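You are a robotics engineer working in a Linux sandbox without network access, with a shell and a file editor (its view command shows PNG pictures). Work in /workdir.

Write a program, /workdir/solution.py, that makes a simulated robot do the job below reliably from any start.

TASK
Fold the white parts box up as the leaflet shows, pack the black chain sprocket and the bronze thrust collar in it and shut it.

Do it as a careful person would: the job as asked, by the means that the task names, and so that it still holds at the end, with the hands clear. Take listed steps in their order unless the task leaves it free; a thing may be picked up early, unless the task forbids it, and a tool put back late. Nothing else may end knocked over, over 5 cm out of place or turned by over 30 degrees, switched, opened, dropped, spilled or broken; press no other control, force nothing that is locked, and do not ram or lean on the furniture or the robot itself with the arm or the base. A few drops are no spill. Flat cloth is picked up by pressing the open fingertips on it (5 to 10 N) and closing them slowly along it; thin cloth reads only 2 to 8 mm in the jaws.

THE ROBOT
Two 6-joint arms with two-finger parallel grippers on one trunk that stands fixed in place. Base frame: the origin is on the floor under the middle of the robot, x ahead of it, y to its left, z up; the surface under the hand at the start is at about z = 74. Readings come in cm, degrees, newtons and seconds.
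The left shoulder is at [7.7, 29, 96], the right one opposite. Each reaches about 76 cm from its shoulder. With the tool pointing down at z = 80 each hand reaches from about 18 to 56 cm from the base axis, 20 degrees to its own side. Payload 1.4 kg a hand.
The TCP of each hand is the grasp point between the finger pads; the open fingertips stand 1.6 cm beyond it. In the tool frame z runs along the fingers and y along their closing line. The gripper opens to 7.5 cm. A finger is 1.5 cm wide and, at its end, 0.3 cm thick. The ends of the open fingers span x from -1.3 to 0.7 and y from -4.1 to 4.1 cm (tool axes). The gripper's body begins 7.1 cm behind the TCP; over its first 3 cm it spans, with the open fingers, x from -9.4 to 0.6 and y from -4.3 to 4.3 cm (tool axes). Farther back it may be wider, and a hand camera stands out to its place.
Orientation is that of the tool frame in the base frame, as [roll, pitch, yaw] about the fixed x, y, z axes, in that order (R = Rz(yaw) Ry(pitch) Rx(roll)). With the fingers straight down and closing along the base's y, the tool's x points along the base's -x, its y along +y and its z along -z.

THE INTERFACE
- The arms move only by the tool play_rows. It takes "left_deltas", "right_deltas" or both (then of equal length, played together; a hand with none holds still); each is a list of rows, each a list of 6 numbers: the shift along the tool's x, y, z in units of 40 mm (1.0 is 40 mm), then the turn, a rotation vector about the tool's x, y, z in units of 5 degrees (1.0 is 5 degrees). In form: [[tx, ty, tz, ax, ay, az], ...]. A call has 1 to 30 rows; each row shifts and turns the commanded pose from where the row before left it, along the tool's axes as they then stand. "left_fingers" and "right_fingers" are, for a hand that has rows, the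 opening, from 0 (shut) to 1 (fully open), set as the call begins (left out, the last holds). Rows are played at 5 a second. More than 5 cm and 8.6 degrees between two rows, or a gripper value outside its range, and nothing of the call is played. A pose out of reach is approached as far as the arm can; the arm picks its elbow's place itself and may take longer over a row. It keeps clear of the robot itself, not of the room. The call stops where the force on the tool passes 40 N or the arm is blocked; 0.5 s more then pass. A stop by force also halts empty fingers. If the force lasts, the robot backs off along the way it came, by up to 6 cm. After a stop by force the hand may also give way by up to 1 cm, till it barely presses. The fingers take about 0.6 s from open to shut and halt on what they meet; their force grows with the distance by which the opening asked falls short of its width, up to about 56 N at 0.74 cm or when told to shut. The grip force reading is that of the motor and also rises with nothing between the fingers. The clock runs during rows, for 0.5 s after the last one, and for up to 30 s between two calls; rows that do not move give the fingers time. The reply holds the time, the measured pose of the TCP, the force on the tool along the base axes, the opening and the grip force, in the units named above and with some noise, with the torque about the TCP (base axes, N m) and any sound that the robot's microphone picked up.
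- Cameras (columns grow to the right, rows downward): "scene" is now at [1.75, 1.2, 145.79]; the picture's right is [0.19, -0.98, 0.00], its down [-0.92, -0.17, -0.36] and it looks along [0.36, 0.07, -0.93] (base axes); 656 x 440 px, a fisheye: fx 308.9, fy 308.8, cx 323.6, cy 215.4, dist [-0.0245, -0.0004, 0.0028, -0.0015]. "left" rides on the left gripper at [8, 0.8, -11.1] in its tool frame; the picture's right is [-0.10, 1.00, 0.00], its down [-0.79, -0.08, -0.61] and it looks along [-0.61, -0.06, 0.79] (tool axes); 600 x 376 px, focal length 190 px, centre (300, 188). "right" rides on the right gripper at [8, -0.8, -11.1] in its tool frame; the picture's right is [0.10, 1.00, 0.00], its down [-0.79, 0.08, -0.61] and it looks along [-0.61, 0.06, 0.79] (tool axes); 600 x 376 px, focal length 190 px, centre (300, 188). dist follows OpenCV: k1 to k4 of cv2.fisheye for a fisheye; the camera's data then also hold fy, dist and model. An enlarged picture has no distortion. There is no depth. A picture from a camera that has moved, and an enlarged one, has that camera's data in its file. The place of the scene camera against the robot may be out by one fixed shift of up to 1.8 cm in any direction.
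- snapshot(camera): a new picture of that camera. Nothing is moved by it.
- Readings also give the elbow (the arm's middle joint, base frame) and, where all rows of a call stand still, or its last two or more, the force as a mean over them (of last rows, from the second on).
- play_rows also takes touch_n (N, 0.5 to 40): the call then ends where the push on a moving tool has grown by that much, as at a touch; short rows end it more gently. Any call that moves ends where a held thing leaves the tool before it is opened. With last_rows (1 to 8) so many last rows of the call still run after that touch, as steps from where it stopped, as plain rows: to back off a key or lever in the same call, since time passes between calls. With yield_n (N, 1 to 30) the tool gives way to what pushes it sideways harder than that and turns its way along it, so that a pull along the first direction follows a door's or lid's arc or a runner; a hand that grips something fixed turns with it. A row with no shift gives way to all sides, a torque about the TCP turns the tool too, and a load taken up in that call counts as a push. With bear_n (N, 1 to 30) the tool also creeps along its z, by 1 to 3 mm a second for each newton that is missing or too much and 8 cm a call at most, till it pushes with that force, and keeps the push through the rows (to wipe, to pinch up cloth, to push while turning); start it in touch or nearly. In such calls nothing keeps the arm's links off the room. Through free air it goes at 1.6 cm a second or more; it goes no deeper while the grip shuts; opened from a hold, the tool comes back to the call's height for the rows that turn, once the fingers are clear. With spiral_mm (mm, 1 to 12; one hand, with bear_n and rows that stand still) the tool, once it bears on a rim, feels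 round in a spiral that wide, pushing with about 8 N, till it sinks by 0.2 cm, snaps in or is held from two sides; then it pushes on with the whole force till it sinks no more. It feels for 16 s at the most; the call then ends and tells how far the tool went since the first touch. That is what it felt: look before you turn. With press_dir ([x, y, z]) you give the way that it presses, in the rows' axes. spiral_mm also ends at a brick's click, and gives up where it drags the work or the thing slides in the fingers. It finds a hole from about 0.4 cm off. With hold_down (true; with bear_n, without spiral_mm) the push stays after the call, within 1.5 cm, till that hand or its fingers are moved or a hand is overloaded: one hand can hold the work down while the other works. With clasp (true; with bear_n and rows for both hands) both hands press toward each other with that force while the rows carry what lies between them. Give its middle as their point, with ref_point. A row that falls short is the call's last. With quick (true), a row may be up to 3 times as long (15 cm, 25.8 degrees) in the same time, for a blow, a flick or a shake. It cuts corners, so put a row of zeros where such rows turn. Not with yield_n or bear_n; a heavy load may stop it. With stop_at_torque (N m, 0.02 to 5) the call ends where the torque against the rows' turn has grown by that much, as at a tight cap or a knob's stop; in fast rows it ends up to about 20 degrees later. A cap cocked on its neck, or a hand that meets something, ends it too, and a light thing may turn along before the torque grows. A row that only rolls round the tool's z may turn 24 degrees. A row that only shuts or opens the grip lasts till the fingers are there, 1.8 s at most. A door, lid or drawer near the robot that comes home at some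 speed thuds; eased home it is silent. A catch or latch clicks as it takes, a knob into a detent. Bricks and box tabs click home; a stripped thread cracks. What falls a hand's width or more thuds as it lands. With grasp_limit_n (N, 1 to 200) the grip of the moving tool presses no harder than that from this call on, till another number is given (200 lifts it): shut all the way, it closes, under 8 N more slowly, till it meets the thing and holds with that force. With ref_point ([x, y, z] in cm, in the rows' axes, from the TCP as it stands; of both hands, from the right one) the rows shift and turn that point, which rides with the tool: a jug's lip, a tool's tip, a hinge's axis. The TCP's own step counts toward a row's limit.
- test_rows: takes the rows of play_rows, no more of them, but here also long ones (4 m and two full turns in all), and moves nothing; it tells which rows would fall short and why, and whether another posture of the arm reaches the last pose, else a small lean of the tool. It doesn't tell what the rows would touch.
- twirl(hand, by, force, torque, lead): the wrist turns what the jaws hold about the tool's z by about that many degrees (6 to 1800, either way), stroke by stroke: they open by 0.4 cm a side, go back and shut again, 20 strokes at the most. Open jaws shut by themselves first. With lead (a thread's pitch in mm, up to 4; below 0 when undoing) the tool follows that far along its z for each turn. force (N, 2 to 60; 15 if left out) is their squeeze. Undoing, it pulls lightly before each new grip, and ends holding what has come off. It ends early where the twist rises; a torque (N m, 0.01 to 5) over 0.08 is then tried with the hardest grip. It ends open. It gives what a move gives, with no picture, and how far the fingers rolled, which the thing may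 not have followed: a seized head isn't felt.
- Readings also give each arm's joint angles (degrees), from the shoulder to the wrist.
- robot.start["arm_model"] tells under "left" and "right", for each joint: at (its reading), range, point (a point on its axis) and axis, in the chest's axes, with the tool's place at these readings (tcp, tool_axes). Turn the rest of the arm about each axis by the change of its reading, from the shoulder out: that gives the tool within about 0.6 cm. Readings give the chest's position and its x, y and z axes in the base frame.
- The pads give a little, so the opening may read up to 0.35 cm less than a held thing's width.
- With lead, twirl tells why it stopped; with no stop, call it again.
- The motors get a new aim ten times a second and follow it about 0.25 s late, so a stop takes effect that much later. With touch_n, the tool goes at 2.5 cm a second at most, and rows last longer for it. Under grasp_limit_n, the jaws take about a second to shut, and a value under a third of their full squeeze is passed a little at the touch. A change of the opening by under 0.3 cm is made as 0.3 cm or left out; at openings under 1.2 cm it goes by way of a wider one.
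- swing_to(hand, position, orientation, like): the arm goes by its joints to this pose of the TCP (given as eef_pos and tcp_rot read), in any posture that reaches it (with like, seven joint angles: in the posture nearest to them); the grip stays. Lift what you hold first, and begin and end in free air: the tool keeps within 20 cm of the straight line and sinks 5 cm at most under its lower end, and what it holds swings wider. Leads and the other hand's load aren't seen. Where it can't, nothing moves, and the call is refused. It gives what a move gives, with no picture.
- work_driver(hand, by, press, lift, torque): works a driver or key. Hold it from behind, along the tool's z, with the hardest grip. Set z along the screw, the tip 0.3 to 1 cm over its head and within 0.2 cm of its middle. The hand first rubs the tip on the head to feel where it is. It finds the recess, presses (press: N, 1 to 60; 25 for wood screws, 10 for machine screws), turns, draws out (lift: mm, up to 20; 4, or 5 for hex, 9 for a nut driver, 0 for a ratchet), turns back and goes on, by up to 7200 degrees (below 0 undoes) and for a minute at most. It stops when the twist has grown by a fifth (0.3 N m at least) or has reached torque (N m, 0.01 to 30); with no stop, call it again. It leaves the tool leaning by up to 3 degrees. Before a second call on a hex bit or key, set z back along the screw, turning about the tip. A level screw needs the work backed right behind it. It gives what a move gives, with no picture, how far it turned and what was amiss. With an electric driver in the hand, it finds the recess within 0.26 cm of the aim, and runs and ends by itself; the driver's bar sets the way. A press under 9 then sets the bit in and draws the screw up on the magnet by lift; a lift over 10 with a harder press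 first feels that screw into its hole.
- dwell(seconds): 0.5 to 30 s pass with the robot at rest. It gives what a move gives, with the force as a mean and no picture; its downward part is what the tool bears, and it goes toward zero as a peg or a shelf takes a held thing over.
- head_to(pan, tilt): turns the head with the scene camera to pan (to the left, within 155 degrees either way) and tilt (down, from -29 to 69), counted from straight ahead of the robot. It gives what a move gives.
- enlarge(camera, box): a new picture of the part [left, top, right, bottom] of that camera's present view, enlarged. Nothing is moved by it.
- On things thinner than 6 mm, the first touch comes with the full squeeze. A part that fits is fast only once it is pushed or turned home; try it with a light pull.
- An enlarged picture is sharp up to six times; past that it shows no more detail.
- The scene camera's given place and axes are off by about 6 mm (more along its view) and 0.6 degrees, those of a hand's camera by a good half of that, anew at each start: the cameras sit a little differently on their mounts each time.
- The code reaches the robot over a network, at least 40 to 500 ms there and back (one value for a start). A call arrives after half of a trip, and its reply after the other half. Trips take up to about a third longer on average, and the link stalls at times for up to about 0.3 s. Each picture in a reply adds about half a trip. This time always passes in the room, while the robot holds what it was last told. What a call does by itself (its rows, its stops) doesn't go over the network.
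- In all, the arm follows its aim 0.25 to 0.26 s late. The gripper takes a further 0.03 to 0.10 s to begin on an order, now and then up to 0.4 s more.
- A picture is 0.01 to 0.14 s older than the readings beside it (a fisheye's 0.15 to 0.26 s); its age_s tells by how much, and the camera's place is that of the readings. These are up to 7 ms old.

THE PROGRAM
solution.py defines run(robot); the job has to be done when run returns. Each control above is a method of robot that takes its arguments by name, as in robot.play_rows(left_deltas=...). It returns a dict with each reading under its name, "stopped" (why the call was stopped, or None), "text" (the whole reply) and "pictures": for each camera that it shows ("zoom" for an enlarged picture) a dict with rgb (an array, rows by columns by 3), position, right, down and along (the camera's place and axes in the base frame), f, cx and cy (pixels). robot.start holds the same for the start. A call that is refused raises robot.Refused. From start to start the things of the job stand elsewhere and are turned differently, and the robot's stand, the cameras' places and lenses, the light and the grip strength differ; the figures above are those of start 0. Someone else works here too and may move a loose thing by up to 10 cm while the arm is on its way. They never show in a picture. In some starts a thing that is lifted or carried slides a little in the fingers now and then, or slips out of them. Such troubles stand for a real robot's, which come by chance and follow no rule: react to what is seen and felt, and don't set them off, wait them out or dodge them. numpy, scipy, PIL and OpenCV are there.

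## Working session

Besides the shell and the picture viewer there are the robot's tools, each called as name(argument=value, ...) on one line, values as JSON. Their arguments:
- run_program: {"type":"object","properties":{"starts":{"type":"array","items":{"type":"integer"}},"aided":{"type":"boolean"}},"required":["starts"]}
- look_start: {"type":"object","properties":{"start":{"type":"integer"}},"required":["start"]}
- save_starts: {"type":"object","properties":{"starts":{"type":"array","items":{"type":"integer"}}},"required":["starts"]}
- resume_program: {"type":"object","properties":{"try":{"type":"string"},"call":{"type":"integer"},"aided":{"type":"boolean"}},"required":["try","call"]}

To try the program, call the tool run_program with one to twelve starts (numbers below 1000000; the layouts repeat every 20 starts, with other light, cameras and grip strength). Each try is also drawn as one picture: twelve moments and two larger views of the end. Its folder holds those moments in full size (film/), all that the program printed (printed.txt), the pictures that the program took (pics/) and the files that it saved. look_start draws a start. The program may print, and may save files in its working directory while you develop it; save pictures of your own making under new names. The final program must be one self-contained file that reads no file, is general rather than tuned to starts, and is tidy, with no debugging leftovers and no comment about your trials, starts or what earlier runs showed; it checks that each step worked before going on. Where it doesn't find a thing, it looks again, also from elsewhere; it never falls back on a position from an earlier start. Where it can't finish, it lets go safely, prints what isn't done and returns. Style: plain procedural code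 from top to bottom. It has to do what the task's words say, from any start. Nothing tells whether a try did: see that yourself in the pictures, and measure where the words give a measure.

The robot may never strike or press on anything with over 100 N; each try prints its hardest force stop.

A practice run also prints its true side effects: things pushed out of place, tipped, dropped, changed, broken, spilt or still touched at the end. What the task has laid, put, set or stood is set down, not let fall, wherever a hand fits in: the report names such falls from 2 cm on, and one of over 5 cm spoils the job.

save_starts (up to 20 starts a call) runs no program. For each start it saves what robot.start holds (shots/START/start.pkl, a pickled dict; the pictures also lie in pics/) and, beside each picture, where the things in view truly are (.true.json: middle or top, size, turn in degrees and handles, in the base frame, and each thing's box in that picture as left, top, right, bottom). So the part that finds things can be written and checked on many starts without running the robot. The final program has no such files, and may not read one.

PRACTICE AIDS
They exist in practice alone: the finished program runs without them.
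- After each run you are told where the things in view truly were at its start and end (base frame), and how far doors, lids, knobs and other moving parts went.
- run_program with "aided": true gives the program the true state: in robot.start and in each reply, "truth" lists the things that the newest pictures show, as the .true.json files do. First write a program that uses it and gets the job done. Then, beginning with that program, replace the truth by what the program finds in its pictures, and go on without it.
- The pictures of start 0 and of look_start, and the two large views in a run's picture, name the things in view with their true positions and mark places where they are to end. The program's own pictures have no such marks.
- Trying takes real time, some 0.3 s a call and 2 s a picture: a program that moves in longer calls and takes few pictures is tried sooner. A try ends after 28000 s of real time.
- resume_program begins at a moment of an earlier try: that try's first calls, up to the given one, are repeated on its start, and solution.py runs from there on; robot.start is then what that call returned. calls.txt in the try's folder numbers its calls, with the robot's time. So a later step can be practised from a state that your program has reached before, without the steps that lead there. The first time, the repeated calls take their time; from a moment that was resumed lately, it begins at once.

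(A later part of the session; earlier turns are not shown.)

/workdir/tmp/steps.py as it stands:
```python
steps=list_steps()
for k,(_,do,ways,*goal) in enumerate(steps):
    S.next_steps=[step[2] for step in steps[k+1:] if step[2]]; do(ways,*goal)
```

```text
truly, at the end (base frame, cm): white parts box middle [43.4, 4.9, 74.1], turned 11.0 degrees; black chain sprocket middle [40.7, 4.4, 75.1], turned 73.0 degrees; white parts box inside top [43.4, 5.1, 74.3], turned 11.0 degrees; bronze thrust collar middle [46.0, 7.7, 75.1], turned 47.0 degrees; white parts box left back ear middle [37.4, 11.3, 76.9], turned to 89.5 degrees (shut 90.0, open 0.0); white parts box back wall middle [42.0, 12.5, 76.9], turned to 87.7 degrees (shut 90.0, open 0.0); white parts box right back ear middle [46.7, 13.0, 76.9], turned to 89.5 degrees (shut 90.0, open 0.0); white parts box lid middle [43.3, 5.6, 79.6], turned to 92.9 degrees (shut 90.0, open 0.0); white parts box left lid wing middle [36.4, 4.0, 77.5], turned to 94.3 degrees (shut 90.0, open 0.0); white parts box left side middle [35.9, 3.5, 76.9], turned to 89.4 degrees (shut 90.0, open 0.0); white parts box wall top middle [44.8, -2.3, 79.7], turned to 88.3 degrees (shut 90.0, open 0.0); white parts box front wall middle [44.8, -2.6, 76.9], turned to 89.5 degrees (shut 90.0, open 0.0); white parts box right lid wing middle [50.5, 6.7, 77.5], turned to 88.8 degrees (shut 90.0, open 0.0); white parts box inner wall middle [44.7, -1.9, 77.0], turned to 91.0 degrees (shut 90.0, open 0.0); white parts box lid flap middle [44.6, -1.5, 77.2], turned to 86.9 degrees (shut 90.0, open 0.0)
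truly, parts that move: white parts box left side turns from 90 (shut) to 0 (open) degrees: -0 at the start, -0 to 129.2 on the way, 89.4 at the end; white parts box left front ear turns from 90 (shut) to 0 (open) degrees: -0 at the start, -0 to 146.2 on the way, 89.6 at the end; white parts box front wall turns from 90 (shut) to 0 (open) degrees: -0 at the start, -0.3 to 90.6 on the way, 89.5 at the end; white parts box left back ear turns from 90 (shut) to 0 (open) degrees: 0 at the start, 0 to 146.4 on the way, 89.5 at the end; white parts box wall top turns from 90 (shut) to 0 (open) degrees: -0 at the start, -12.7 to 90 on the way, 88.3 at the end; white parts box back wall turns from 90 (shut) to 0 (open) degrees: -0 at the start, -3.7 to 90.5 on the way, 87.7 at the end; white parts box inner wall turns from 90 (shut) to 0 (open) degrees: -0 at the start, -0 to 134.5 on the way, 91 at the end; white parts box right side turns from 90 (shut) to 0 (open) degrees: -0 at the start, -0 to 134.4 on the way, 89.4 at the end
the tabs haven't clicked; trying again
the tabs haven't clicked; trying again
the tabs haven't clicked; trying again
the tabs haven't clicked; trying again
the tabs haven't clicked; trying again
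The box is folded, packed and shut.

start 66: the program ran to its end; ended at 1306 s after 615 calls; force stops 2, the hardest at 40 N; side effects: none; picture: runs/094_start66/film.png
truly, at the start (base frame, cm): white parts box middle [39.1, 4.6, 74.1], turned 0.0 degrees; black chain sprocket middle [34.1, -24.8, 74.8], turned -45.0 degrees; white parts box inside top [39.1, 4.8, 74.3], turned 0.0 degrees; bronze thrust collar middle [52.1, -18.4, 74.8], turned 160.0 degrees; white parts box inner wall middle [39.1, -12.0, 74.1], turned to -0.0 degrees (shut 90.0, open 0.0); white parts box wall top middle [39.1, -8.9, 74.1], turned to -0.0 degrees (shut 90.0, open 0.0); white parts box left front ear middle [28.7, -5.6, 74.1], turned to -0.0 degrees (shut 90.0, open 0.0); white parts box front wall middle [39.1, -5.8, 74.1], turned to -0.0 degrees (shut 90.0, open 0.0); white parts box lid flap middle [39.2, 34.4, 74.1], turned to 0.0 degrees (shut 90.0, open 0.0); white parts box right front ear middle [49.5, -5.7, 74.1], turned to -0.0 degrees (shut 90.0, open 0.0); white parts box left lid wing middle [29.9, 25.3, 74.1], turned to 0.0 degrees (shut 90.0, open 0.0); white parts box lid middle [39.2, 24.9, 74.1], turned to 0.0 degrees (shut 90.0, open 0.0); white parts box left side middle [28.7, 4.6, 74.1], turned to -0.0 degrees (shut 90.0, open 0.0); white parts box right lid wing middle [48.5, 25.2, 74.1], turned to 0.0 degrees (shut 90.0, open 0.0); white parts box right side middle [49.5, 4.6, 74.1], turned to -0.0 degrees (shut 90.0, open 0.0); white parts box left back ear middle [28.7, 14.9, 74.1], turned to 0.0 degrees (shut 90.0, open 0.0)
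truly, at the end (base frame, cm): white parts box middle [37.6, 2.4, 74.1], turned -8.0 degrees; black chain sprocket middle [35.0, 2.4, 75.1], turned 26.0 degrees; white parts box inside top [37.6, 2.6, 74.3], turned -8.0 degrees; bronze thrust collar middle [40.0, -1.3, 75.1], turned -132.0 degrees; white parts box left back ear middle [34.0, 10.3, 76.9], turned to 89.6 degrees (shut 90.0, open 0.0); white parts box back wall middle [38.7, 10.0, 76.9], turned to 89.9 degrees (shut 90.0, open 0.0); white parts box wall top middle [36.5, -4.9, 79.7], turned to 80.9 degrees (shut 90.0, open 0.0); white parts box right back ear middle [43.4, 9.0, 76.9], turned to 89.6 degrees (shut 90.0, open 0.0); white parts box left lid wing middle [30.6, 3.7, 77.2], turned to 92.8 degrees (shut 90.0, open 0.0); white parts box front wall middle [36.5, -5.2, 76.9], turned to 89.6 degrees (shut 90.0, open 0.0); white parts box left side middle [30.0, 3.5, 76.9], turned to 90.2 degrees (shut 90.0, open 0.0); white parts box inner wall middle [36.6, -4.5, 77.0], turned to 98.3 degrees (shut 90.0, open 0.0); white parts box lid middle [37.7, 2.9, 79.3], turned to 92.7 degrees (shut 90.0, open 0.0); white parts box lid flap middle [36.6, -4.1, 76.7], turned to 87.4 degrees (shut 90.0, open 0.0); box leaflet middle [64.4, 18.3, 87.3], turned -83.0 degrees; white parts box right lid wing middle [44.7, 1.6, 77.2], turned to 92.1 degrees (shut 90.0, open 0.0)
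truly, parts that move: white parts box inner wall turns from 90 (shut) to 0 (open) degrees: -0 at the start, -0 to 124.6 on the way, 98.3 at the end; white parts box wall top turns from 90 (shut) to 0 (open) degrees: -0 at the start, -0.4 to 81.9 on the way, 80.9 at the end; white parts box left front ear turns from 90 (shut) to 0 (open) degrees: -0 at the start, -0 to 146.2 on the way, 89.6 at the end; white parts box front wall turns from 90 (shut) to 0 (open) degrees: -0 at the start, -0.1 to 90.5 on the way, 89.6 at the end; white parts box lid flap turns from 90 (shut) to 0 (open) degrees: 0 at the start, 0 to 119.1 on the way, 87.4 at the end; white parts box right front ear turns from 90 (shut) to 0 (open) degrees: -0 at the start, -0.5 to 146.3 on the way, 89.6 at the end; white parts box left lid wing turns from 90 (shut) to 0 (open) degrees: 0 at the start, 0 to 158.8 on the way, 92.8 at the end; white parts box lid turns from 90 (shut) to 0 (open) degrees: 0 at the start, -0.3 to 92.7 on the way, 92.7 at the end
The box is folded, packed and shut.

start 67: the program ran to its end; ended at 1373 s after 625 calls; force stops 0; side effects: none; picture: runs/094_start67/film.png
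truly, at the start (base frame, cm): white parts box middle [43.4, 20.4, 74.1], turned 14.0 degrees; black chain sprocket middle [38.4, -17.7, 74.8], turned -134.0 degrees; white parts box inside top [43.4, 20.6, 74.3], turned 14.0 degrees; bronze thrust collar middle [50.3, -17.9, 74.8], turned -113.0 degrees; white parts box lid flap middle [36.4, 49.4, 74.1], turned to 0.0 degrees (shut 90.0, open 0.0); white parts box lid middle [38.6, 40.2, 74.1], turned to 0.0 degrees (shut 90.0, open 0.0); white parts box left lid wing middle [29.5, 38.3, 74.1], turned to 0.0 degrees (shut 90.0, open 0.0); white parts box right lid wing middle [47.6, 42.7, 74.1], turned to 0.0 degrees (shut 90.0, open 0.0); white parts box back wall middle [40.9, 30.6, 74.1], turned to -0.0 degrees (shut 90.0, open 0.0); white parts box left back ear middle [30.9, 28.0, 74.1], turned to 0.0 degrees (shut 90.0, open 0.0); white parts box right back ear middle [51.1, 32.9, 74.1], turned to 0.0 degrees (shut 90.0, open 0.0); white parts box left side middle [33.3, 18.0, 74.1], turned to -0.0 degrees (shut 90.0, open 0.0); white parts box right side middle [53.5, 22.9, 74.1], turned to -0.0 degrees (shut 90.0, open 0.0)
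truly, at the end (base frame, cm): white parts box middle [36.4, 5.6, 74.1], turned -11.0 degrees; black chain sprocket middle [33.7, 5.7, 75.1], turned -119.0 degrees; white parts box inside top [36.4, 5.7, 74.3], turned -11.0 degrees; bronze thrust collar middle [39.2, 1.8, 75.1], turned -44.0 degrees; white parts box left back ear middle [33.1, 13.7, 76.9], turned to 89.5 degrees (shut 90.0, open 0.0); white parts box back wall middle [37.8, 13.2, 76.9], turned to 87.8 degrees (shut 90.0, open 0.0); white parts box right back ear middle [42.4, 11.9, 76.9], turned to 89.5 degrees (shut 90.0, open 0.0); white parts box left lid wing middle [29.6, 7.3, 77.3], turned to 94.8 degrees (shut 90.0, open 0.0); white parts box left side middle [28.9, 7.0, 76.9], turned to 90.4 degrees (shut 90.0, open 0.0); white parts box lid middle [36.5, 6.3, 79.4], turned to 94.2 degrees (shut 90.0, open 0.0); white parts box wall top middle [35.0, -1.7, 79.7], turned to 88.1 degrees (shut 90.0, open 0.0); white parts box right lid wing middle [43.3, 4.7, 77.3], turned to 96.1 degrees (shut 90.0, open 0.0); white parts box front wall middle [35.0, -2.0, 76.9], turned to 89.5 degrees (shut 90.0, open 0.0); white parts box right side middle [43.9, 4.2, 76.9], turned to 89.6 degrees (shut 90.0, open 0.0); white parts box inner wall middle [35.1, -1.3, 77.0], turned to 91.2 degrees (shut 90.0, open 0.0); white parts box lid flap middle [35.2, -0.8, 76.9], turned to 85.6 degrees (shut 90.0, open 0.0)
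truly, parts that move: white parts box lid flap turns from 90 (shut) to 0 (open) degrees: 0 at the start, 0 to 112.7 on the way, 85.6 at the end; white parts box lid turns from 90 (shut) to 0 (open) degrees: 0 at the start, -0.3 to 94.2 on the way, 94.2 at the end; white parts box left lid wing turns from 90 (shut) to 0 (open) degrees: 0 at the start, 0 to 160.5 on the way, 94.8 at the end; white parts box right lid wing turns from 90 (shut) to 0 (open) degrees: 0 at the start, 0 to 163.2 on the way, 96.1 at the end; white parts box back wall turns from 90 (shut) to 0 (open) degrees: -0 at the start, -2.7 to 90.5 on the way, 87.8 at the end; white parts box left back ear turns from 90 (shut) to 0 (open) degrees: 0 at the start, -2.5 to 146.6 on the way, 89.5 at the end; white parts box right back ear turns from 90 (shut) to 0 (open) degrees: 0 at the start, 0 to 147.2 on the way, 89.5 at the end; white parts box left side turns from 90 (shut) to 0 (open) degrees: -0 at the start, -0 to 135.7 on the way, 90.4 at the end
The box is folded, packed and shut.

start 68: the program ran to its end; ended at 1327 s after 596 calls; force stops 0; side effects: none; picture: runs/094_start68/film.png
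truly, at the start (base frame, cm): white parts box middle [30.0, 4.0, 74.1], turned 19.0 degrees; black chain sprocket middle [55.1, -3.4, 74.8], turned -4.0 degrees; white parts box inside top [29.9, 4.1, 74.3], turned 19.0 degrees; bronze thrust collar middle [24.6, -20.1, 74.8], turned 82.0 degrees; white parts box inner wall middle [35.4, -11.7, 74.1], turned to -0.0 degrees (shut 90.0, open 0.0); white parts box right side middle [39.8, 7.3, 74.1], turned to -0.0 degrees (shut 90.0, open 0.0); white parts box wall top middle [34.4, -8.8, 74.1], turned to -0.0 degrees (shut 90.0, open 0.0); white parts box back wall middle [26.6, 13.8, 74.1], turned to -0.0 degrees (shut 90.0, open 0.0); white parts box right back ear middle [36.5, 17.0, 74.1], turned to 0.0 degrees (shut 90.0, open 0.0); white parts box front wall middle [33.4, -5.9, 74.1], turned to -0.0 degrees (shut 90.0, open 0.0); white parts box left front ear middle [23.5, -9.1, 74.1], turned to -0.0 degrees (shut 90.0, open 0.0); white parts box right front ear middle [43.1, -2.4, 74.1], turned to -0.0 degrees (shut 90.0, open 0.0); white parts box left side middle [20.1, 0.6, 74.1], turned to -0.0 degrees (shut 90.0, open 0.0); white parts box lid middle [23.4, 23.2, 74.1], turned to -0.0 degrees (shut 90.0, open 0.0); white parts box right lid wing middle [32.1, 26.5, 74.1], turned to 0.0 degrees (shut 90.0, open 0.0); white parts box lid flap middle [20.3, 32.1, 74.1], turned to 0.0 degrees (shut 90.0, open 0.0)
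truly, at the end (base frame, cm): white parts box middle [41.0, 3.4, 74.1], turned 0.0 degrees; black chain sprocket middle [38.2, 2.9, 75.1], turned 54.0 degrees; white parts box inside top [41.0, 3.6, 74.3], turned 0.0 degrees; bronze thrust collar middle [44.0, 0.2, 75.1], turned 142.0 degrees; white parts box left back ear middle [36.3, 10.8, 76.9], turned to 89.5 degrees (shut 90.0, open 0.0); white parts box back wall middle [41.0, 11.1, 76.9], turned to 88.0 degrees (shut 90.0, open 0.0); box leaflet middle [60.8, 28.9, 87.3], turned -82.0 degrees; white parts box right back ear middle [45.8, 10.7, 76.9], turned to 89.5 degrees (shut 90.0, open 0.0); white parts box left lid wing middle [33.8, 3.9, 77.2], turned to 88.8 degrees (shut 90.0, open 0.0); white parts box wall top middle [41.0, -4.0, 79.7], turned to 81.5 degrees (shut 90.0, open 0.0); white parts box left side middle [33.3, 3.4, 76.9], turned to 89.8 degrees (shut 90.0, open 0.0); white parts box lid middle [41.0, 4.1, 79.3], turned to 94.7 degrees (shut 90.0, open 0.0); white parts box front wall middle [41.0, -4.3, 76.9], turned to 89.6 degrees (shut 90.0, open 0.0); white parts box inner wall middle [41.0, -3.6, 77.0], turned to 97.7 degrees (shut 90.0, open 0.0); white parts box lid flap middle [41.0, -3.1, 76.7], turned to 85.2 degrees (shut 90.0, open 0.0); white parts box right lid wing middle [48.2, 3.8, 77.2], turned to 90.8 degrees (shut 90.0, open 0.0)
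truly, parts that move: white parts box inner wall turns from 90 (shut) to 0 (open) degrees: -0 at the start, -0 to 124.9 on the way, 97.7 at the end; white parts box right side turns from 90 (shut) to 0 (open) degrees: -0 at the start, -0 to 133.5 on the way, 89.7 at the end; white parts box wall top turns from 90 (shut) to 0 (open) degrees: -0 at the start, -0.2 to 82 on the way, 81.5 at the end; white parts box back wall turns from 90 (shut) to 0 (open) degrees: -0 at the start, -1.8 to 90.5 on the way, 88 at the end; white parts box right back ear turns from 90 (shut) to 0 (open) degrees: 0 at the start, 0 to 147.2 on the way, 89.5 at the end; white parts box front wall turns from 90 (shut) to 0 (open) degrees: -0 at the start, -0.2 to 90.5 on the way, 89.6 at the end; white parts box left front ear turns from 90 (shut) to 0 (open) degrees: -0 at the start, -0 to 146.5 on the way, 89.6 at the end; white parts box right front ear turns from 90 (shut) to 0 (open) degrees: -0 at the start, -0 to 147.2 on the way, 89.6 at the end
The box is folded, packed and shut.

start 69: the program ran to its end; ended at 1260 s after 622 calls; force stops 0; side effects: none; picture: runs/094_start69/film.png
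truly, at the start (base frame, cm): white parts box middle [32.4, 17.6, 74.1], turned 30.0 degrees; black chain sprocket middle [61.4, -4.3, 74.8], turned 59.0 degrees; white parts box inside top [32.4, 17.7, 74.3], turned 30.0 degrees; bronze thrust collar middle [49.8, -3.9, 74.8], turned 116.0 degrees; white parts box left side middle [23.5, 12.3, 74.1], turned to -0.0 degrees (shut 90.0, open 0.0); white parts box front wall middle [37.7, 8.6, 74.1], turned to -0.0 degrees (shut 90.0, open 0.0); white parts box back wall middle [27.2, 26.6, 74.1], turned to -0.0 degrees (shut 90.0, open 0.0); white parts box left front ear middle [28.7, 3.5, 74.1], turned to -0.0 degrees (shut 90.0, open 0.0); white parts box left back ear middle [18.3, 21.1, 74.1], turned to 0.0 degrees (shut 90.0, open 0.0); white parts box right side middle [41.4, 22.8, 74.1], turned to -0.0 degrees (shut 90.0, open 0.0); white parts box wall top middle [39.3, 5.9, 74.1], turned to -0.0 degrees (shut 90.0, open 0.0); white parts box right front ear middle [46.6, 14.0, 74.1], turned to -0.0 degrees (shut 90.0, open 0.0); white parts box inner wall middle [40.8, 3.3, 74.1], turned to -0.0 degrees (shut 90.0, open 0.0); white parts box right back ear middle [36.2, 31.7, 74.1], turned to 0.0 degrees (shut 90.0, open 0.0); white parts box lid middle [22.1, 35.1, 74.1], turned to -0.0 degrees (shut 90.0, open 0.0); white parts box left lid wing middle [14.0, 30.7, 74.1], turned to 0.0 degrees (shut 90.0, open 0.0)
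truly, at the end (base frame, cm): white parts box middle [36.4, 5.6, 74.1], turned -11.0 degrees; black chain sprocket middle [33.7, 5.8, 75.1], turned 68.0 degrees; white parts box inside top [36.4, 5.8, 74.3], turned -11.0 degrees; bronze thrust collar middle [38.6, 2.3, 75.1], turned 162.0 degrees; white parts box left back ear middle [33.2, 13.7, 76.9], turned to 89.5 degrees (shut 90.0, open 0.0); white parts box back wall middle [37.9, 13.2, 76.9], turned to 87.8 degrees (shut 90.0, open 0.0); white parts box left lid wing middle [29.6, 7.4, 77.3], turned to 94.3 degrees (shut 90.0, open 0.0); white parts box right back ear middle [42.4, 11.9, 76.9], turned to 89.6 degrees (shut 90.0, open 0.0); white parts box left side middle [28.9, 7.1, 76.9], turned to 90.2 degrees (shut 90.0, open 0.0); white parts box lid middle [36.5, 6.3, 79.4], turned to 94.2 degrees (shut 90.0, open 0.0); white parts box wall top middle [35.0, -1.6, 79.7], turned to 84.0 degrees (shut 90.0, open 0.0); white parts box front wall middle [34.9, -1.9, 76.9], turned to 89.5 degrees (shut 90.0, open 0.0); white parts box right lid wing middle [43.5, 4.7, 77.3], turned to 91.7 degrees (shut 90.0, open 0.0); white parts box inner wall middle [35.0, -1.2, 77.0], turned to 95.2 degrees (shut 90.0, open 0.0); white parts box right side middle [43.9, 4.1, 76.9], turned to 89.6 degrees (shut 90.0, open 0.0); white parts box lid flap middle [35.1, -0.8, 76.9], turned to 85.7 degrees (shut 90.0, open 0.0)
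truly, parts that move: white parts box left side turns from 90 (shut) to 0 (open) degrees: -0 at the start, -0 to 132.5 on the way, 90.2 at the end; white parts box front wall turns from 90 (shut) to 0 (open) degrees: -0 at the start, -0.1 to 90.5 on the way, 89.5 at the end; white parts box back wall turns from 90 (shut) to 0 (open) degrees: -0 at the start, -1.7 to 90.5 on the way, 87.8 at the end; white parts box left front ear turns from 90 (shut) to 0 (open) degrees: -0 at the start, -0 to 146.8 on the way, 89.6 at the end; white parts box left back ear turns from 90 (shut) to 0 (open) degrees: 0 at the start, 0 to 146.5 on the way, 89.5 at the end; white parts box right side turns from 90 (shut) to 0 (open) degrees: -0 at the start, -0 to 128.4 on the way, 89.6 at the end; white parts box wall top turns from 90 (shut) to 0 (open) degrees: -0 at the start, -0.3 to 84.4 on the way, 84 at the end; white parts box right front ear turns from 90 (shut) to 0 (open) degrees: -0 at the start, -0 to 146.7 on the way, 89.6 at the end
a part isn't where it was; trying again
a pose is out of the left arm's reach; trying again
The box is folded, packed and shut.

start 70: the program ran to its end; ended at 1254 s after 546 calls; force stops 0; side effects: none; picture: runs/094_start70/film.png
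truly, at the start (base frame, cm): white parts box middle [40.4, 20.8, 74.1], turned 7.0 degrees; black chain sprocket middle [46.7, -24.2, 74.8], turned 79.0 degrees; white parts box inside top [40.4, 21.0, 74.3], turned 7.0 degrees; bronze thrust collar middle [60.4, -11.4, 74.8], turned -62.0 degrees; white parts box left side middle [30.1, 19.5, 74.1], turned to -0.0 degrees (shut 90.0, open 0.0); white parts box left back ear middle [28.8, 29.7, 74.1], turned to 0.0 degrees (shut 90.0, open 0.0); white parts box back wall middle [39.1, 31.1, 74.1], turned to -0.0 degrees (shut 90.0, open 0.0); white parts box left front ear middle [31.4, 9.3, 74.1], turned to -0.0 degrees (shut 90.0, open 0.0); white parts box front wall middle [41.7, 10.4, 74.1], turned to -0.0 degrees (shut 90.0, open 0.0); white parts box left lid wing middle [28.6, 40.1, 74.1], turned to 0.0 degrees (shut 90.0, open 0.0); white parts box right side middle [50.8, 22.1, 74.1], turned to -0.0 degrees (shut 90.0, open 0.0); white parts box wall top middle [42.1, 7.4, 74.1], turned to -0.0 degrees (shut 90.0, open 0.0); white parts box lid middle [37.9, 41.0, 74.1], turned to 0.0 degrees (shut 90.0, open 0.0); white parts box right back ear middle [49.5, 32.3, 74.1], turned to 0.0 degrees (shut 90.0, open 0.0); white parts box inner wall middle [42.5, 4.4, 74.1], turned to -0.0 degrees (shut 90.0, open 0.0); white parts box right front ear middle [52.0, 11.9, 74.1], turned to -0.0 degrees (shut 90.0, open 0.0)
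truly, at the end (base frame, cm): white parts box middle [39.4, 1.2, 74.1], turned -5.0 degrees; black chain sprocket middle [36.1, 1.2, 75.1], turned 114.0 degrees; white parts box inside top [39.4, 1.4, 74.3], turned -5.0 degrees; bronze thrust collar middle [42.5, -1.8, 75.1], turned 6.0 degrees; white parts box left back ear middle [35.3, 9.0, 76.9], turned to 89.5 degrees (shut 90.0, open 0.0); white parts box wall top middle [38.7, -6.1, 79.7], turned to 87.7 degrees (shut 90.0, open 0.0); white parts box back wall middle [40.1, 9.0, 76.9], turned to 87.8 degrees (shut 90.0, open 0.0); white parts box front wall middle [38.7, -6.4, 76.9], turned to 89.5 degrees (shut 90.0, open 0.0); white parts box inner wall middle [38.7, -5.7, 77.0], turned to 91.5 degrees (shut 90.0, open 0.0); white parts box lid flap middle [38.8, -5.2, 76.7], turned to 85.0 degrees (shut 90.0, open 0.0); white parts box right back ear middle [44.7, 8.1, 76.9], turned to 89.5 degrees (shut 90.0, open 0.0); white parts box left lid wing middle [32.2, 2.4, 77.2], turned to 88.2 degrees (shut 90.0, open 0.0); white parts box left side middle [31.8, 1.9, 76.9], turned to 90.4 degrees (shut 90.0, open 0.0); white parts box lid middle [39.4, 1.9, 79.3], turned to 94.8 degrees (shut 90.0, open 0.0)
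truly, parts that move: white parts box left side turns from 90 (shut) to 0 (open) degrees: -0 at the start, -0 to 127.4 on the way, 90.4 at the end; white parts box left back ear turns from 90 (shut) to 0 (open) degrees: 0 at the start, 0 to 146.6 on the way, 89.5 at the end; white parts box back wall turns from 90 (shut) to 0 (open) degrees: -0 at the start, -4.1 to 90.5 on the way, 87.8 at the end; white parts box left front ear turns from 90 (shut) to 0 (open) degrees: -0 at the start, -0 to 146.1 on the way, 89.6 at the end; white parts box front wall turns from 90 (shut) to 0 (open) degrees: -0 at the start, -0.2 to 90.5 on the way, 89.5 at the end; white parts box left lid wing turns from 90 (shut) to 0 (open) degrees: 0 at the start, 0 to 150.1 on the way, 88.2 at the end; white parts box right side turns from 90 (shut) to 0 (open) degrees: -0 at the start, -0 to 134.7 on the way, 89.7 at the end; white parts box wall top turns from 90 (shut) to 0 (open) degrees: -0 at the start, -0.3 to 89.4 on the way, 87.7 at the end
The box is folded, packed and shut.

start 71: the program ran to its end; ended at 1239 s after 590 calls; force stops 1, the hardest at 40 N; side effects: none; picture: runs/094_start71/film.png
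truly, at the start (base frame, cm): white parts box middle [28.4, 18.3, 74.1], turned -17.0 degrees; black chain sprocket middle [36.8, -6.4, 74.8], turned 119.0 degrees; white parts box inside top [28.4, 18.4, 74.3], turned -17.0 degrees; bronze thrust collar middle [27.3, -12.2, 74.8], turned -147.0 degrees; white parts box right back ear middle [41.4, 25.0, 74.1], turned to 0.0 degrees (shut 90.0, open 0.0); white parts box back wall middle [31.5, 28.2, 74.1], turned to -0.0 degrees (shut 90.0, open 0.0); white parts box right side middle [38.3, 15.2, 74.1], turned to -0.0 degrees (shut 90.0, open 0.0); white parts box right lid wing middle [43.4, 35.2, 74.1], turned to 0.0 degrees (shut 90.0, open 0.0); white parts box lid middle [34.5, 37.7, 74.1], turned to 0.0 degrees (shut 90.0, open 0.0); white parts box left back ear middle [21.5, 31.2, 74.1], turned to 0.0 degrees (shut 90.0, open 0.0); white parts box right front ear middle [35.2, 5.4, 74.1], turned to -0.0 degrees (shut 90.0, open 0.0); white parts box left side middle [18.4, 21.4, 74.1], turned to -0.0 degrees (shut 90.0, open 0.0); white parts box left lid wing middle [25.7, 40.8, 74.1], turned to 0.0 degrees (shut 90.0, open 0.0); white parts box front wall middle [25.3, 8.3, 74.1], turned to -0.0 degrees (shut 90.0, open 0.0); white parts box lid flap middle [37.3, 46.7, 74.1], turned to 0.0 degrees (shut 90.0, open 0.0); white parts box wall top middle [24.3, 5.4, 74.1], turned to -0.0 degrees (shut 90.0, open 0.0)
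truly, at the end (base frame, cm): white parts box middle [40.4, -0.5, 74.2], turned 2.0 degrees; black chain sprocket middle [52.4, -32.1, 74.8], turned 91.0 degrees; white parts box inside top [40.4, -0.3, 74.3], turned 2.0 degrees; bronze thrust collar middle [26.1, -32.6, 74.8], turned 167.0 degrees; white parts box lid flap middle [39.2, 28.0, 76.2], turned to 62.4 degrees (shut 90.0, open 0.0); white parts box left lid wing middle [32.3, 19.8, 76.3], turned to 88.7 degrees (shut 90.0, open 0.0); white parts box lid middle [39.5, 19.8, 74.1], turned to 0.1 degrees (shut 90.0, open 0.0); white parts box right lid wing middle [46.6, 20.4, 76.3], turned to 93.4 degrees (shut 90.0, open 0.0); white parts box left back ear middle [35.4, 7.1, 76.9], turned to 80.7 degrees (shut 90.0, open 0.0); white parts box back wall middle [40.0, 9.9, 74.2], turned to -0.1 degrees (shut 90.0, open 0.0); white parts box wall top middle [40.7, -7.8, 79.7], turned to 87.1 degrees (shut 90.0, open 0.0); white parts box left front ear middle [36.0, -8.0, 76.8], turned to 89.6 degrees (shut 90.0, open 0.0); white parts box front wall middle [40.7, -8.2, 76.9], turned to 89.5 degrees (shut 90.0, open 0.0); white parts box inner wall middle [40.7, -7.4, 77.0], turned to 92.1 degrees (shut 90.0, open 0.0); white parts box right back ear middle [44.9, 7.4, 77.0], turned to 82.3 degrees (shut 90.0, open 0.0); white parts box left side middle [32.8, -0.8, 76.9], turned to 91.0 degrees (shut 90.0, open 0.0)
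truly, parts that move: white parts box right back ear turns from 90 (shut) to 0 (open) degrees: 0 at the start, 0 to 147.2 on the way, 82.3 at the end; white parts box back wall turns from 90 (shut) to 0 (open) degrees: -0 at the start, -2.2 to 0.8 on the way, -0.1 at the end; white parts box right side turns from 90 (shut) to 0 (open) degrees: -0 at the start, -0 to 130.5 on the way, 89.1 at the end; white parts box right lid wing turns from 90 (shut) to 0 (open) degrees: 0 at the start, 0 to 160 on the way, 93.4 at the end; white parts box lid turns from 90 (shut) to 0 (open) degrees: 0 at the start, -0.3 to 1.6 on the way, 0.1 at the end; white parts box left back ear turns from 90 (shut) to 0 (open) degrees: 0 at the start, -0.9 to 145.4 on the way, 80.7 at the end; white parts box right front ear turns from 90 (shut) to 0 (open) degrees: -0 at the start, -0 to 147.1 on the way, 89.6 at the end; white parts box left side turns from 90 (shut) to 0 (open) degrees: -0 at the start, -0 to 134.7 on the way, 91 at the end
the tabs haven't clicked; trying again
the left hand stopped short: stopped in row 2 (left hand): the force on the tool passed its limit at 40 N (the readings are from after the stop); the commanded pose is now the measured one; trying again
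a part isn't where it was; trying again
a part is out of reach; trying again
a part is out of reach; trying again
a part is out of reach; trying again
a part is out of reach; trying again
Stopped, because a part is out of reach. Not done: packing the parts, shutting the lid.
```

```bash
cd /workdir; cmp solution.py tmp/final_094.py && echo same; ls runs/094_start62 runs/094_start62/film; ls runs/094_start62/pics | tail -30 | grep png | tr '\n' ' '; cat dry.py
```

```text
same
runs/094_start62:
calls.txt
film
film.png
pics
printed.txt
solution.py

runs/094_start62/film:
00_0s.png
01_49s.png
02_98s.png
03_158s.png
04_247s.png
05_383s.png
06_539s.png
07_706s.png
08_873s.png
09_970s.png
10_992s.png
11_1012s.png
473_left.png 476_left.png 487_left.png 501_left.png 514_left.png 519_scene.png 521_scene.png 525_scene.png 527_scene.png 531_scene.png 533_scene.png 537_scene.png 539_scene.png 543_scene.png 545_scene.png # offline dry run: usage dry.py START [steps-expression]; ideal robot, no vision
import sys,json,pickle,glob,time,traceback
src=''.join(open(f).read() for f in sorted(glob.glob('src/[a-y]_*.py'))); exec(compile(src,'SRC','exec'))
np.set_printoptions(precision=1,suppress=True,linewidth=200)
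n=int(sys.argv[1]); st=pickle.load(open(f'shots/{n}/start.pkl','rb')); T={}
for c in ['scene','left','right']:
    for t in json.load(open(f'shots/{n}/pics/000_{c}.true.json'))['things']: T[t['name']]=t
LAY=[(39,14.9,6),(43.1,10.2,0),(40.1,18.2,12),(38.8,12.5,9),(31.2,20.8,-15),(38.7,28.8,0),(39.1,4.6,0),(43.4,20.4,14),(30,4,19),(32.4,17.6,30),(40.4,20.8,7),(28.4,18.3,-17),(40.9,16.2,-27),(39.6,19.6,-4),(32.9,12.2,-37),(31.9,14.1,25),(41.6,17.3,23),(30.7,15.1,-17),(28.8,29.9,-160),(33.8,5.4,-4)]
S.arms={h:make_arm(st,h) for h in HANDS}; read(dict(st,stopped=None)); x,y,a=LAY[n]; start_estimate(x,y,np.radians(a)); S.safe_height=8; S.next_steps=[]
try: R=json.load(open('tmp/room.json'))[str(n)]
except Exception: R=dict(edge=min(25,x-8),foot=[{0:65,8:48,6:51}.get(n,57),25],yaw=-90,parts=[T[k]['centre'][:2] for k in ('black chain sprocket','bronze thrust collar') if k in T])
S.table_edge=R['edge']; S.table_end=R['end']; S.leaflet=SimpleNamespace(foot=np.array([*R['foot'],TABLE]),axes=spin(2,np.radians(R['yaw']+90))@spin(1,np.radians(15))@spin(2,-np.pi/2),half_width=22)
S.parts=[np.array(p) for p in R['parts']]
CLOCK=[0,0]; LAST=[None]
def panel_gap(c,r):
    turns,shifts=panel_frames(S.x)[:2]; out={}
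    for k,nm in enumerate(NAMES):
        if abs(turns[k][2,2])>.99 and shifts[k][2]<TABLE+.5 and turns[k][2,2]>0: continue
        p=(c-shifts[k])@turns[k]; o=np.array(PANELS[nm][3]); s=np.roll(o,-1,0)-o; w=s[:,::-1]*[1,-1]/norm(s)[:,None]
        b=np.maximum((p[...,:2]@w.T-(o*w).sum(1)).max(-1),0); out[nm]=(np.hypot(b,p[...,2])-r-.15).min()
    return out
def play(arm,aims,opening=None,force=None,at=TIP,**o):
    if opening is not None: arm.opening=max(opening,.2)
    S.heard='click'
    if opening==0 and o.get('grasp_limit_n')==12: arm.opening=6.7
    Q=np.array(aims); Qt=Q+sag(arm,Q); c,r=balls(arm,Qt,arm.opening); c2,r2=balls(other(arm),other(arm).aim,other(arm).opening)
    w=[(norm(c[:,:,None]-c2)-r[:,None]-r2).min(),(room_gap(c)-r).min(),slack(arm,Q).min(),(c[:,2:,2]-r[2:]).min()-TABLE]
    f=sys._getframe(1)
    while f.f_code.co_name in('move','glide','<listcomp>','pin','touch_down','travel','rise','park'): f=f.f_back
    mine=f.f_locals.get('way',f.f_locals.get('work')); nm=getattr(mine,'name',None)
    skip=[k for k in NAMES if nm in lineage(k) or k in lineage(nm)[:3]*(nm in('inner','lid','flap','back'))] if nm and mine.arm is arm else []
    hit={k:round(float(g),1) for k,g in panel_gap(c,r).items() if g<0 and k not in skip and f.f_code.co_name not in('drag','carry')}
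    hit={k:g for k,g in hit.items() if not (f.f_code.co_name in('roll_over','snap_tabs') and k[0]=='ear' and k[2]<0)}
    if w[0]<4.5 or w[1]<.7 or w[2]<1 or w[3]<0 or hit: print('  TIGHT',f.f_code.co_name,f.f_lineno-f.f_code.co_firstlineno,arm.hand[0],'arms/room/joint/table',np.round(w,1),hit)
    arm.aim=arm.sent=arm.q=Q[-1]; CLOCK[0]+=0.2*len(Q)+0.8*(1+(len(Q)-1)//30); CLOCK[1]+=1; return True
def look(arm): CLOCK[0]+=.6; S.doubt={}
S.doubt={}; S.way=None
def picture(c): return None
def find_discs(v,xs,ys): return [np.array([xs.mean(),ys.mean()])]
def see(*a,**k): return True
def parts_inside(arm): return [np.array([-2.9,0,0])]*(2-len(S.parts))
def fit_fingertips(v): pass
def convey(arm,poses,**o): arm.opening=2.8; move(arm,poses,**o)
def wrap(name):
    f=globals()[name]
    def g(*a,**k):
        t=time.time(); r=f(*a,**k)
        if name in('drag','carry'): print(' ',name,a[0].arm.hand[0],'to',S.x[:2],np.degrees(S.x[2]).round())
        elif name=='station': LAST[0]=r; CLOCK[0]+=time.time()-t
        else: print(f'{CLOCK[0]:.0f}s {CLOCK[1]}',name,getattr(a[0][0],'name','') if a else '',LAST[0] and LAST[0].arm.hand[0],f'cpu {time.time()-t:.1f}')
        return r
    globals()[name]=g
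for k in 'drag carry station fold_flap fold_ear roll_front pack shut_lid'.split():
    if k in globals(): wrap(k)
_pick_up=pick_up
def pick_up(work,tilt):
    _pick_up(work,tilt); S.x[SLOT[work.name]]=np.radians(20)
def watch_lid(way,**r):
    return lid_slope()+(20 if getattr(S,'tucked',0) and lid_slope()<158 else 0)
_push_flap=push_flap
def push_flap(*a): _push_flap(*a); S.tucked=1
_prise=prise
def prise(work,most):
    a=angle(work.name); _prise(work,most)
    S.x[SLOT[work.name]]=np.radians(18 if work.name=='inner' else 24 if a<5 else 62 if most<120 else 70)
def why(ways,box):
    box=np.array([[box[0],box[1],np.radians(box[2])]]); turn,shift=spin(2,box[0,2]),np.r_[box[0,:2],TABLE]
    for way in sorted(ways,key=lambda w:-margins(w,box)[0])[:4]:
        out=[]; B=[]
        for arm,poses,op in way.poses:
            p,R=map(np.array,zip(*poses)); q=aims_for(arm,p@turn.T+shift,turn@R); sl=slack(arm,q); k=sl.argmin(); room=np.degrees(np.minimum(q[k]-arm.limits[:,0],arm.limits[:,1]-q[k]))
            c,r=balls(arm,q,op); B.append(c); out.append(f'{arm.hand[0]} slack {sl.min():.0f}@{k} J{room.argmin()+1 if room.min()<=sl.min()+.01 else "str"} room {(room_gap(c)-r).min():.1f}')
        if len(B)==2: g=(norm(B[0][:,:,None]-B[1][:,None])-r[:,None]-r).min((1,2)); out.append(f'gap {g}')
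        print('   ',*out)
def survey(ways):
    boxes=np.stack(np.meshgrid(np.arange(26,47,1.5),np.arange(-12,36,3.),np.radians(np.arange(-48,49,8))),-1).reshape(-1,3); P,S.parts=S.parts,[]; boxes=boxes[blank_margins(boxes)>.7]; S.parts=P
    m=np.max([margins(w,boxes) for w in ways],0); o=m.argmax(); print('  n>1',(m>1).sum(),'of',len(m),'best',boxes[o,:2],np.degrees(boxes[o,2]).round(),m[o].round(1)); return boxes,m
def zoom(*a): pass
checkpoint=zoom
for arm in S.arms.values(): arm.aim=arm.sent=arm.q=parked(arm,0); arm.adrift=False; arm.force=np.zeros(3); arm.lag=np.zeros(6)
for arm in S.arms.values(): calibrate(arm)
put_aside(); print('parts',[np.round(p).tolist() for p in R['parts']],[p.round().tolist() for p in S.parts],round(CLOCK[0]))
exec(sys.argv[2] if len(sys.argv)>2 else open('tmp/steps.py').read())
```

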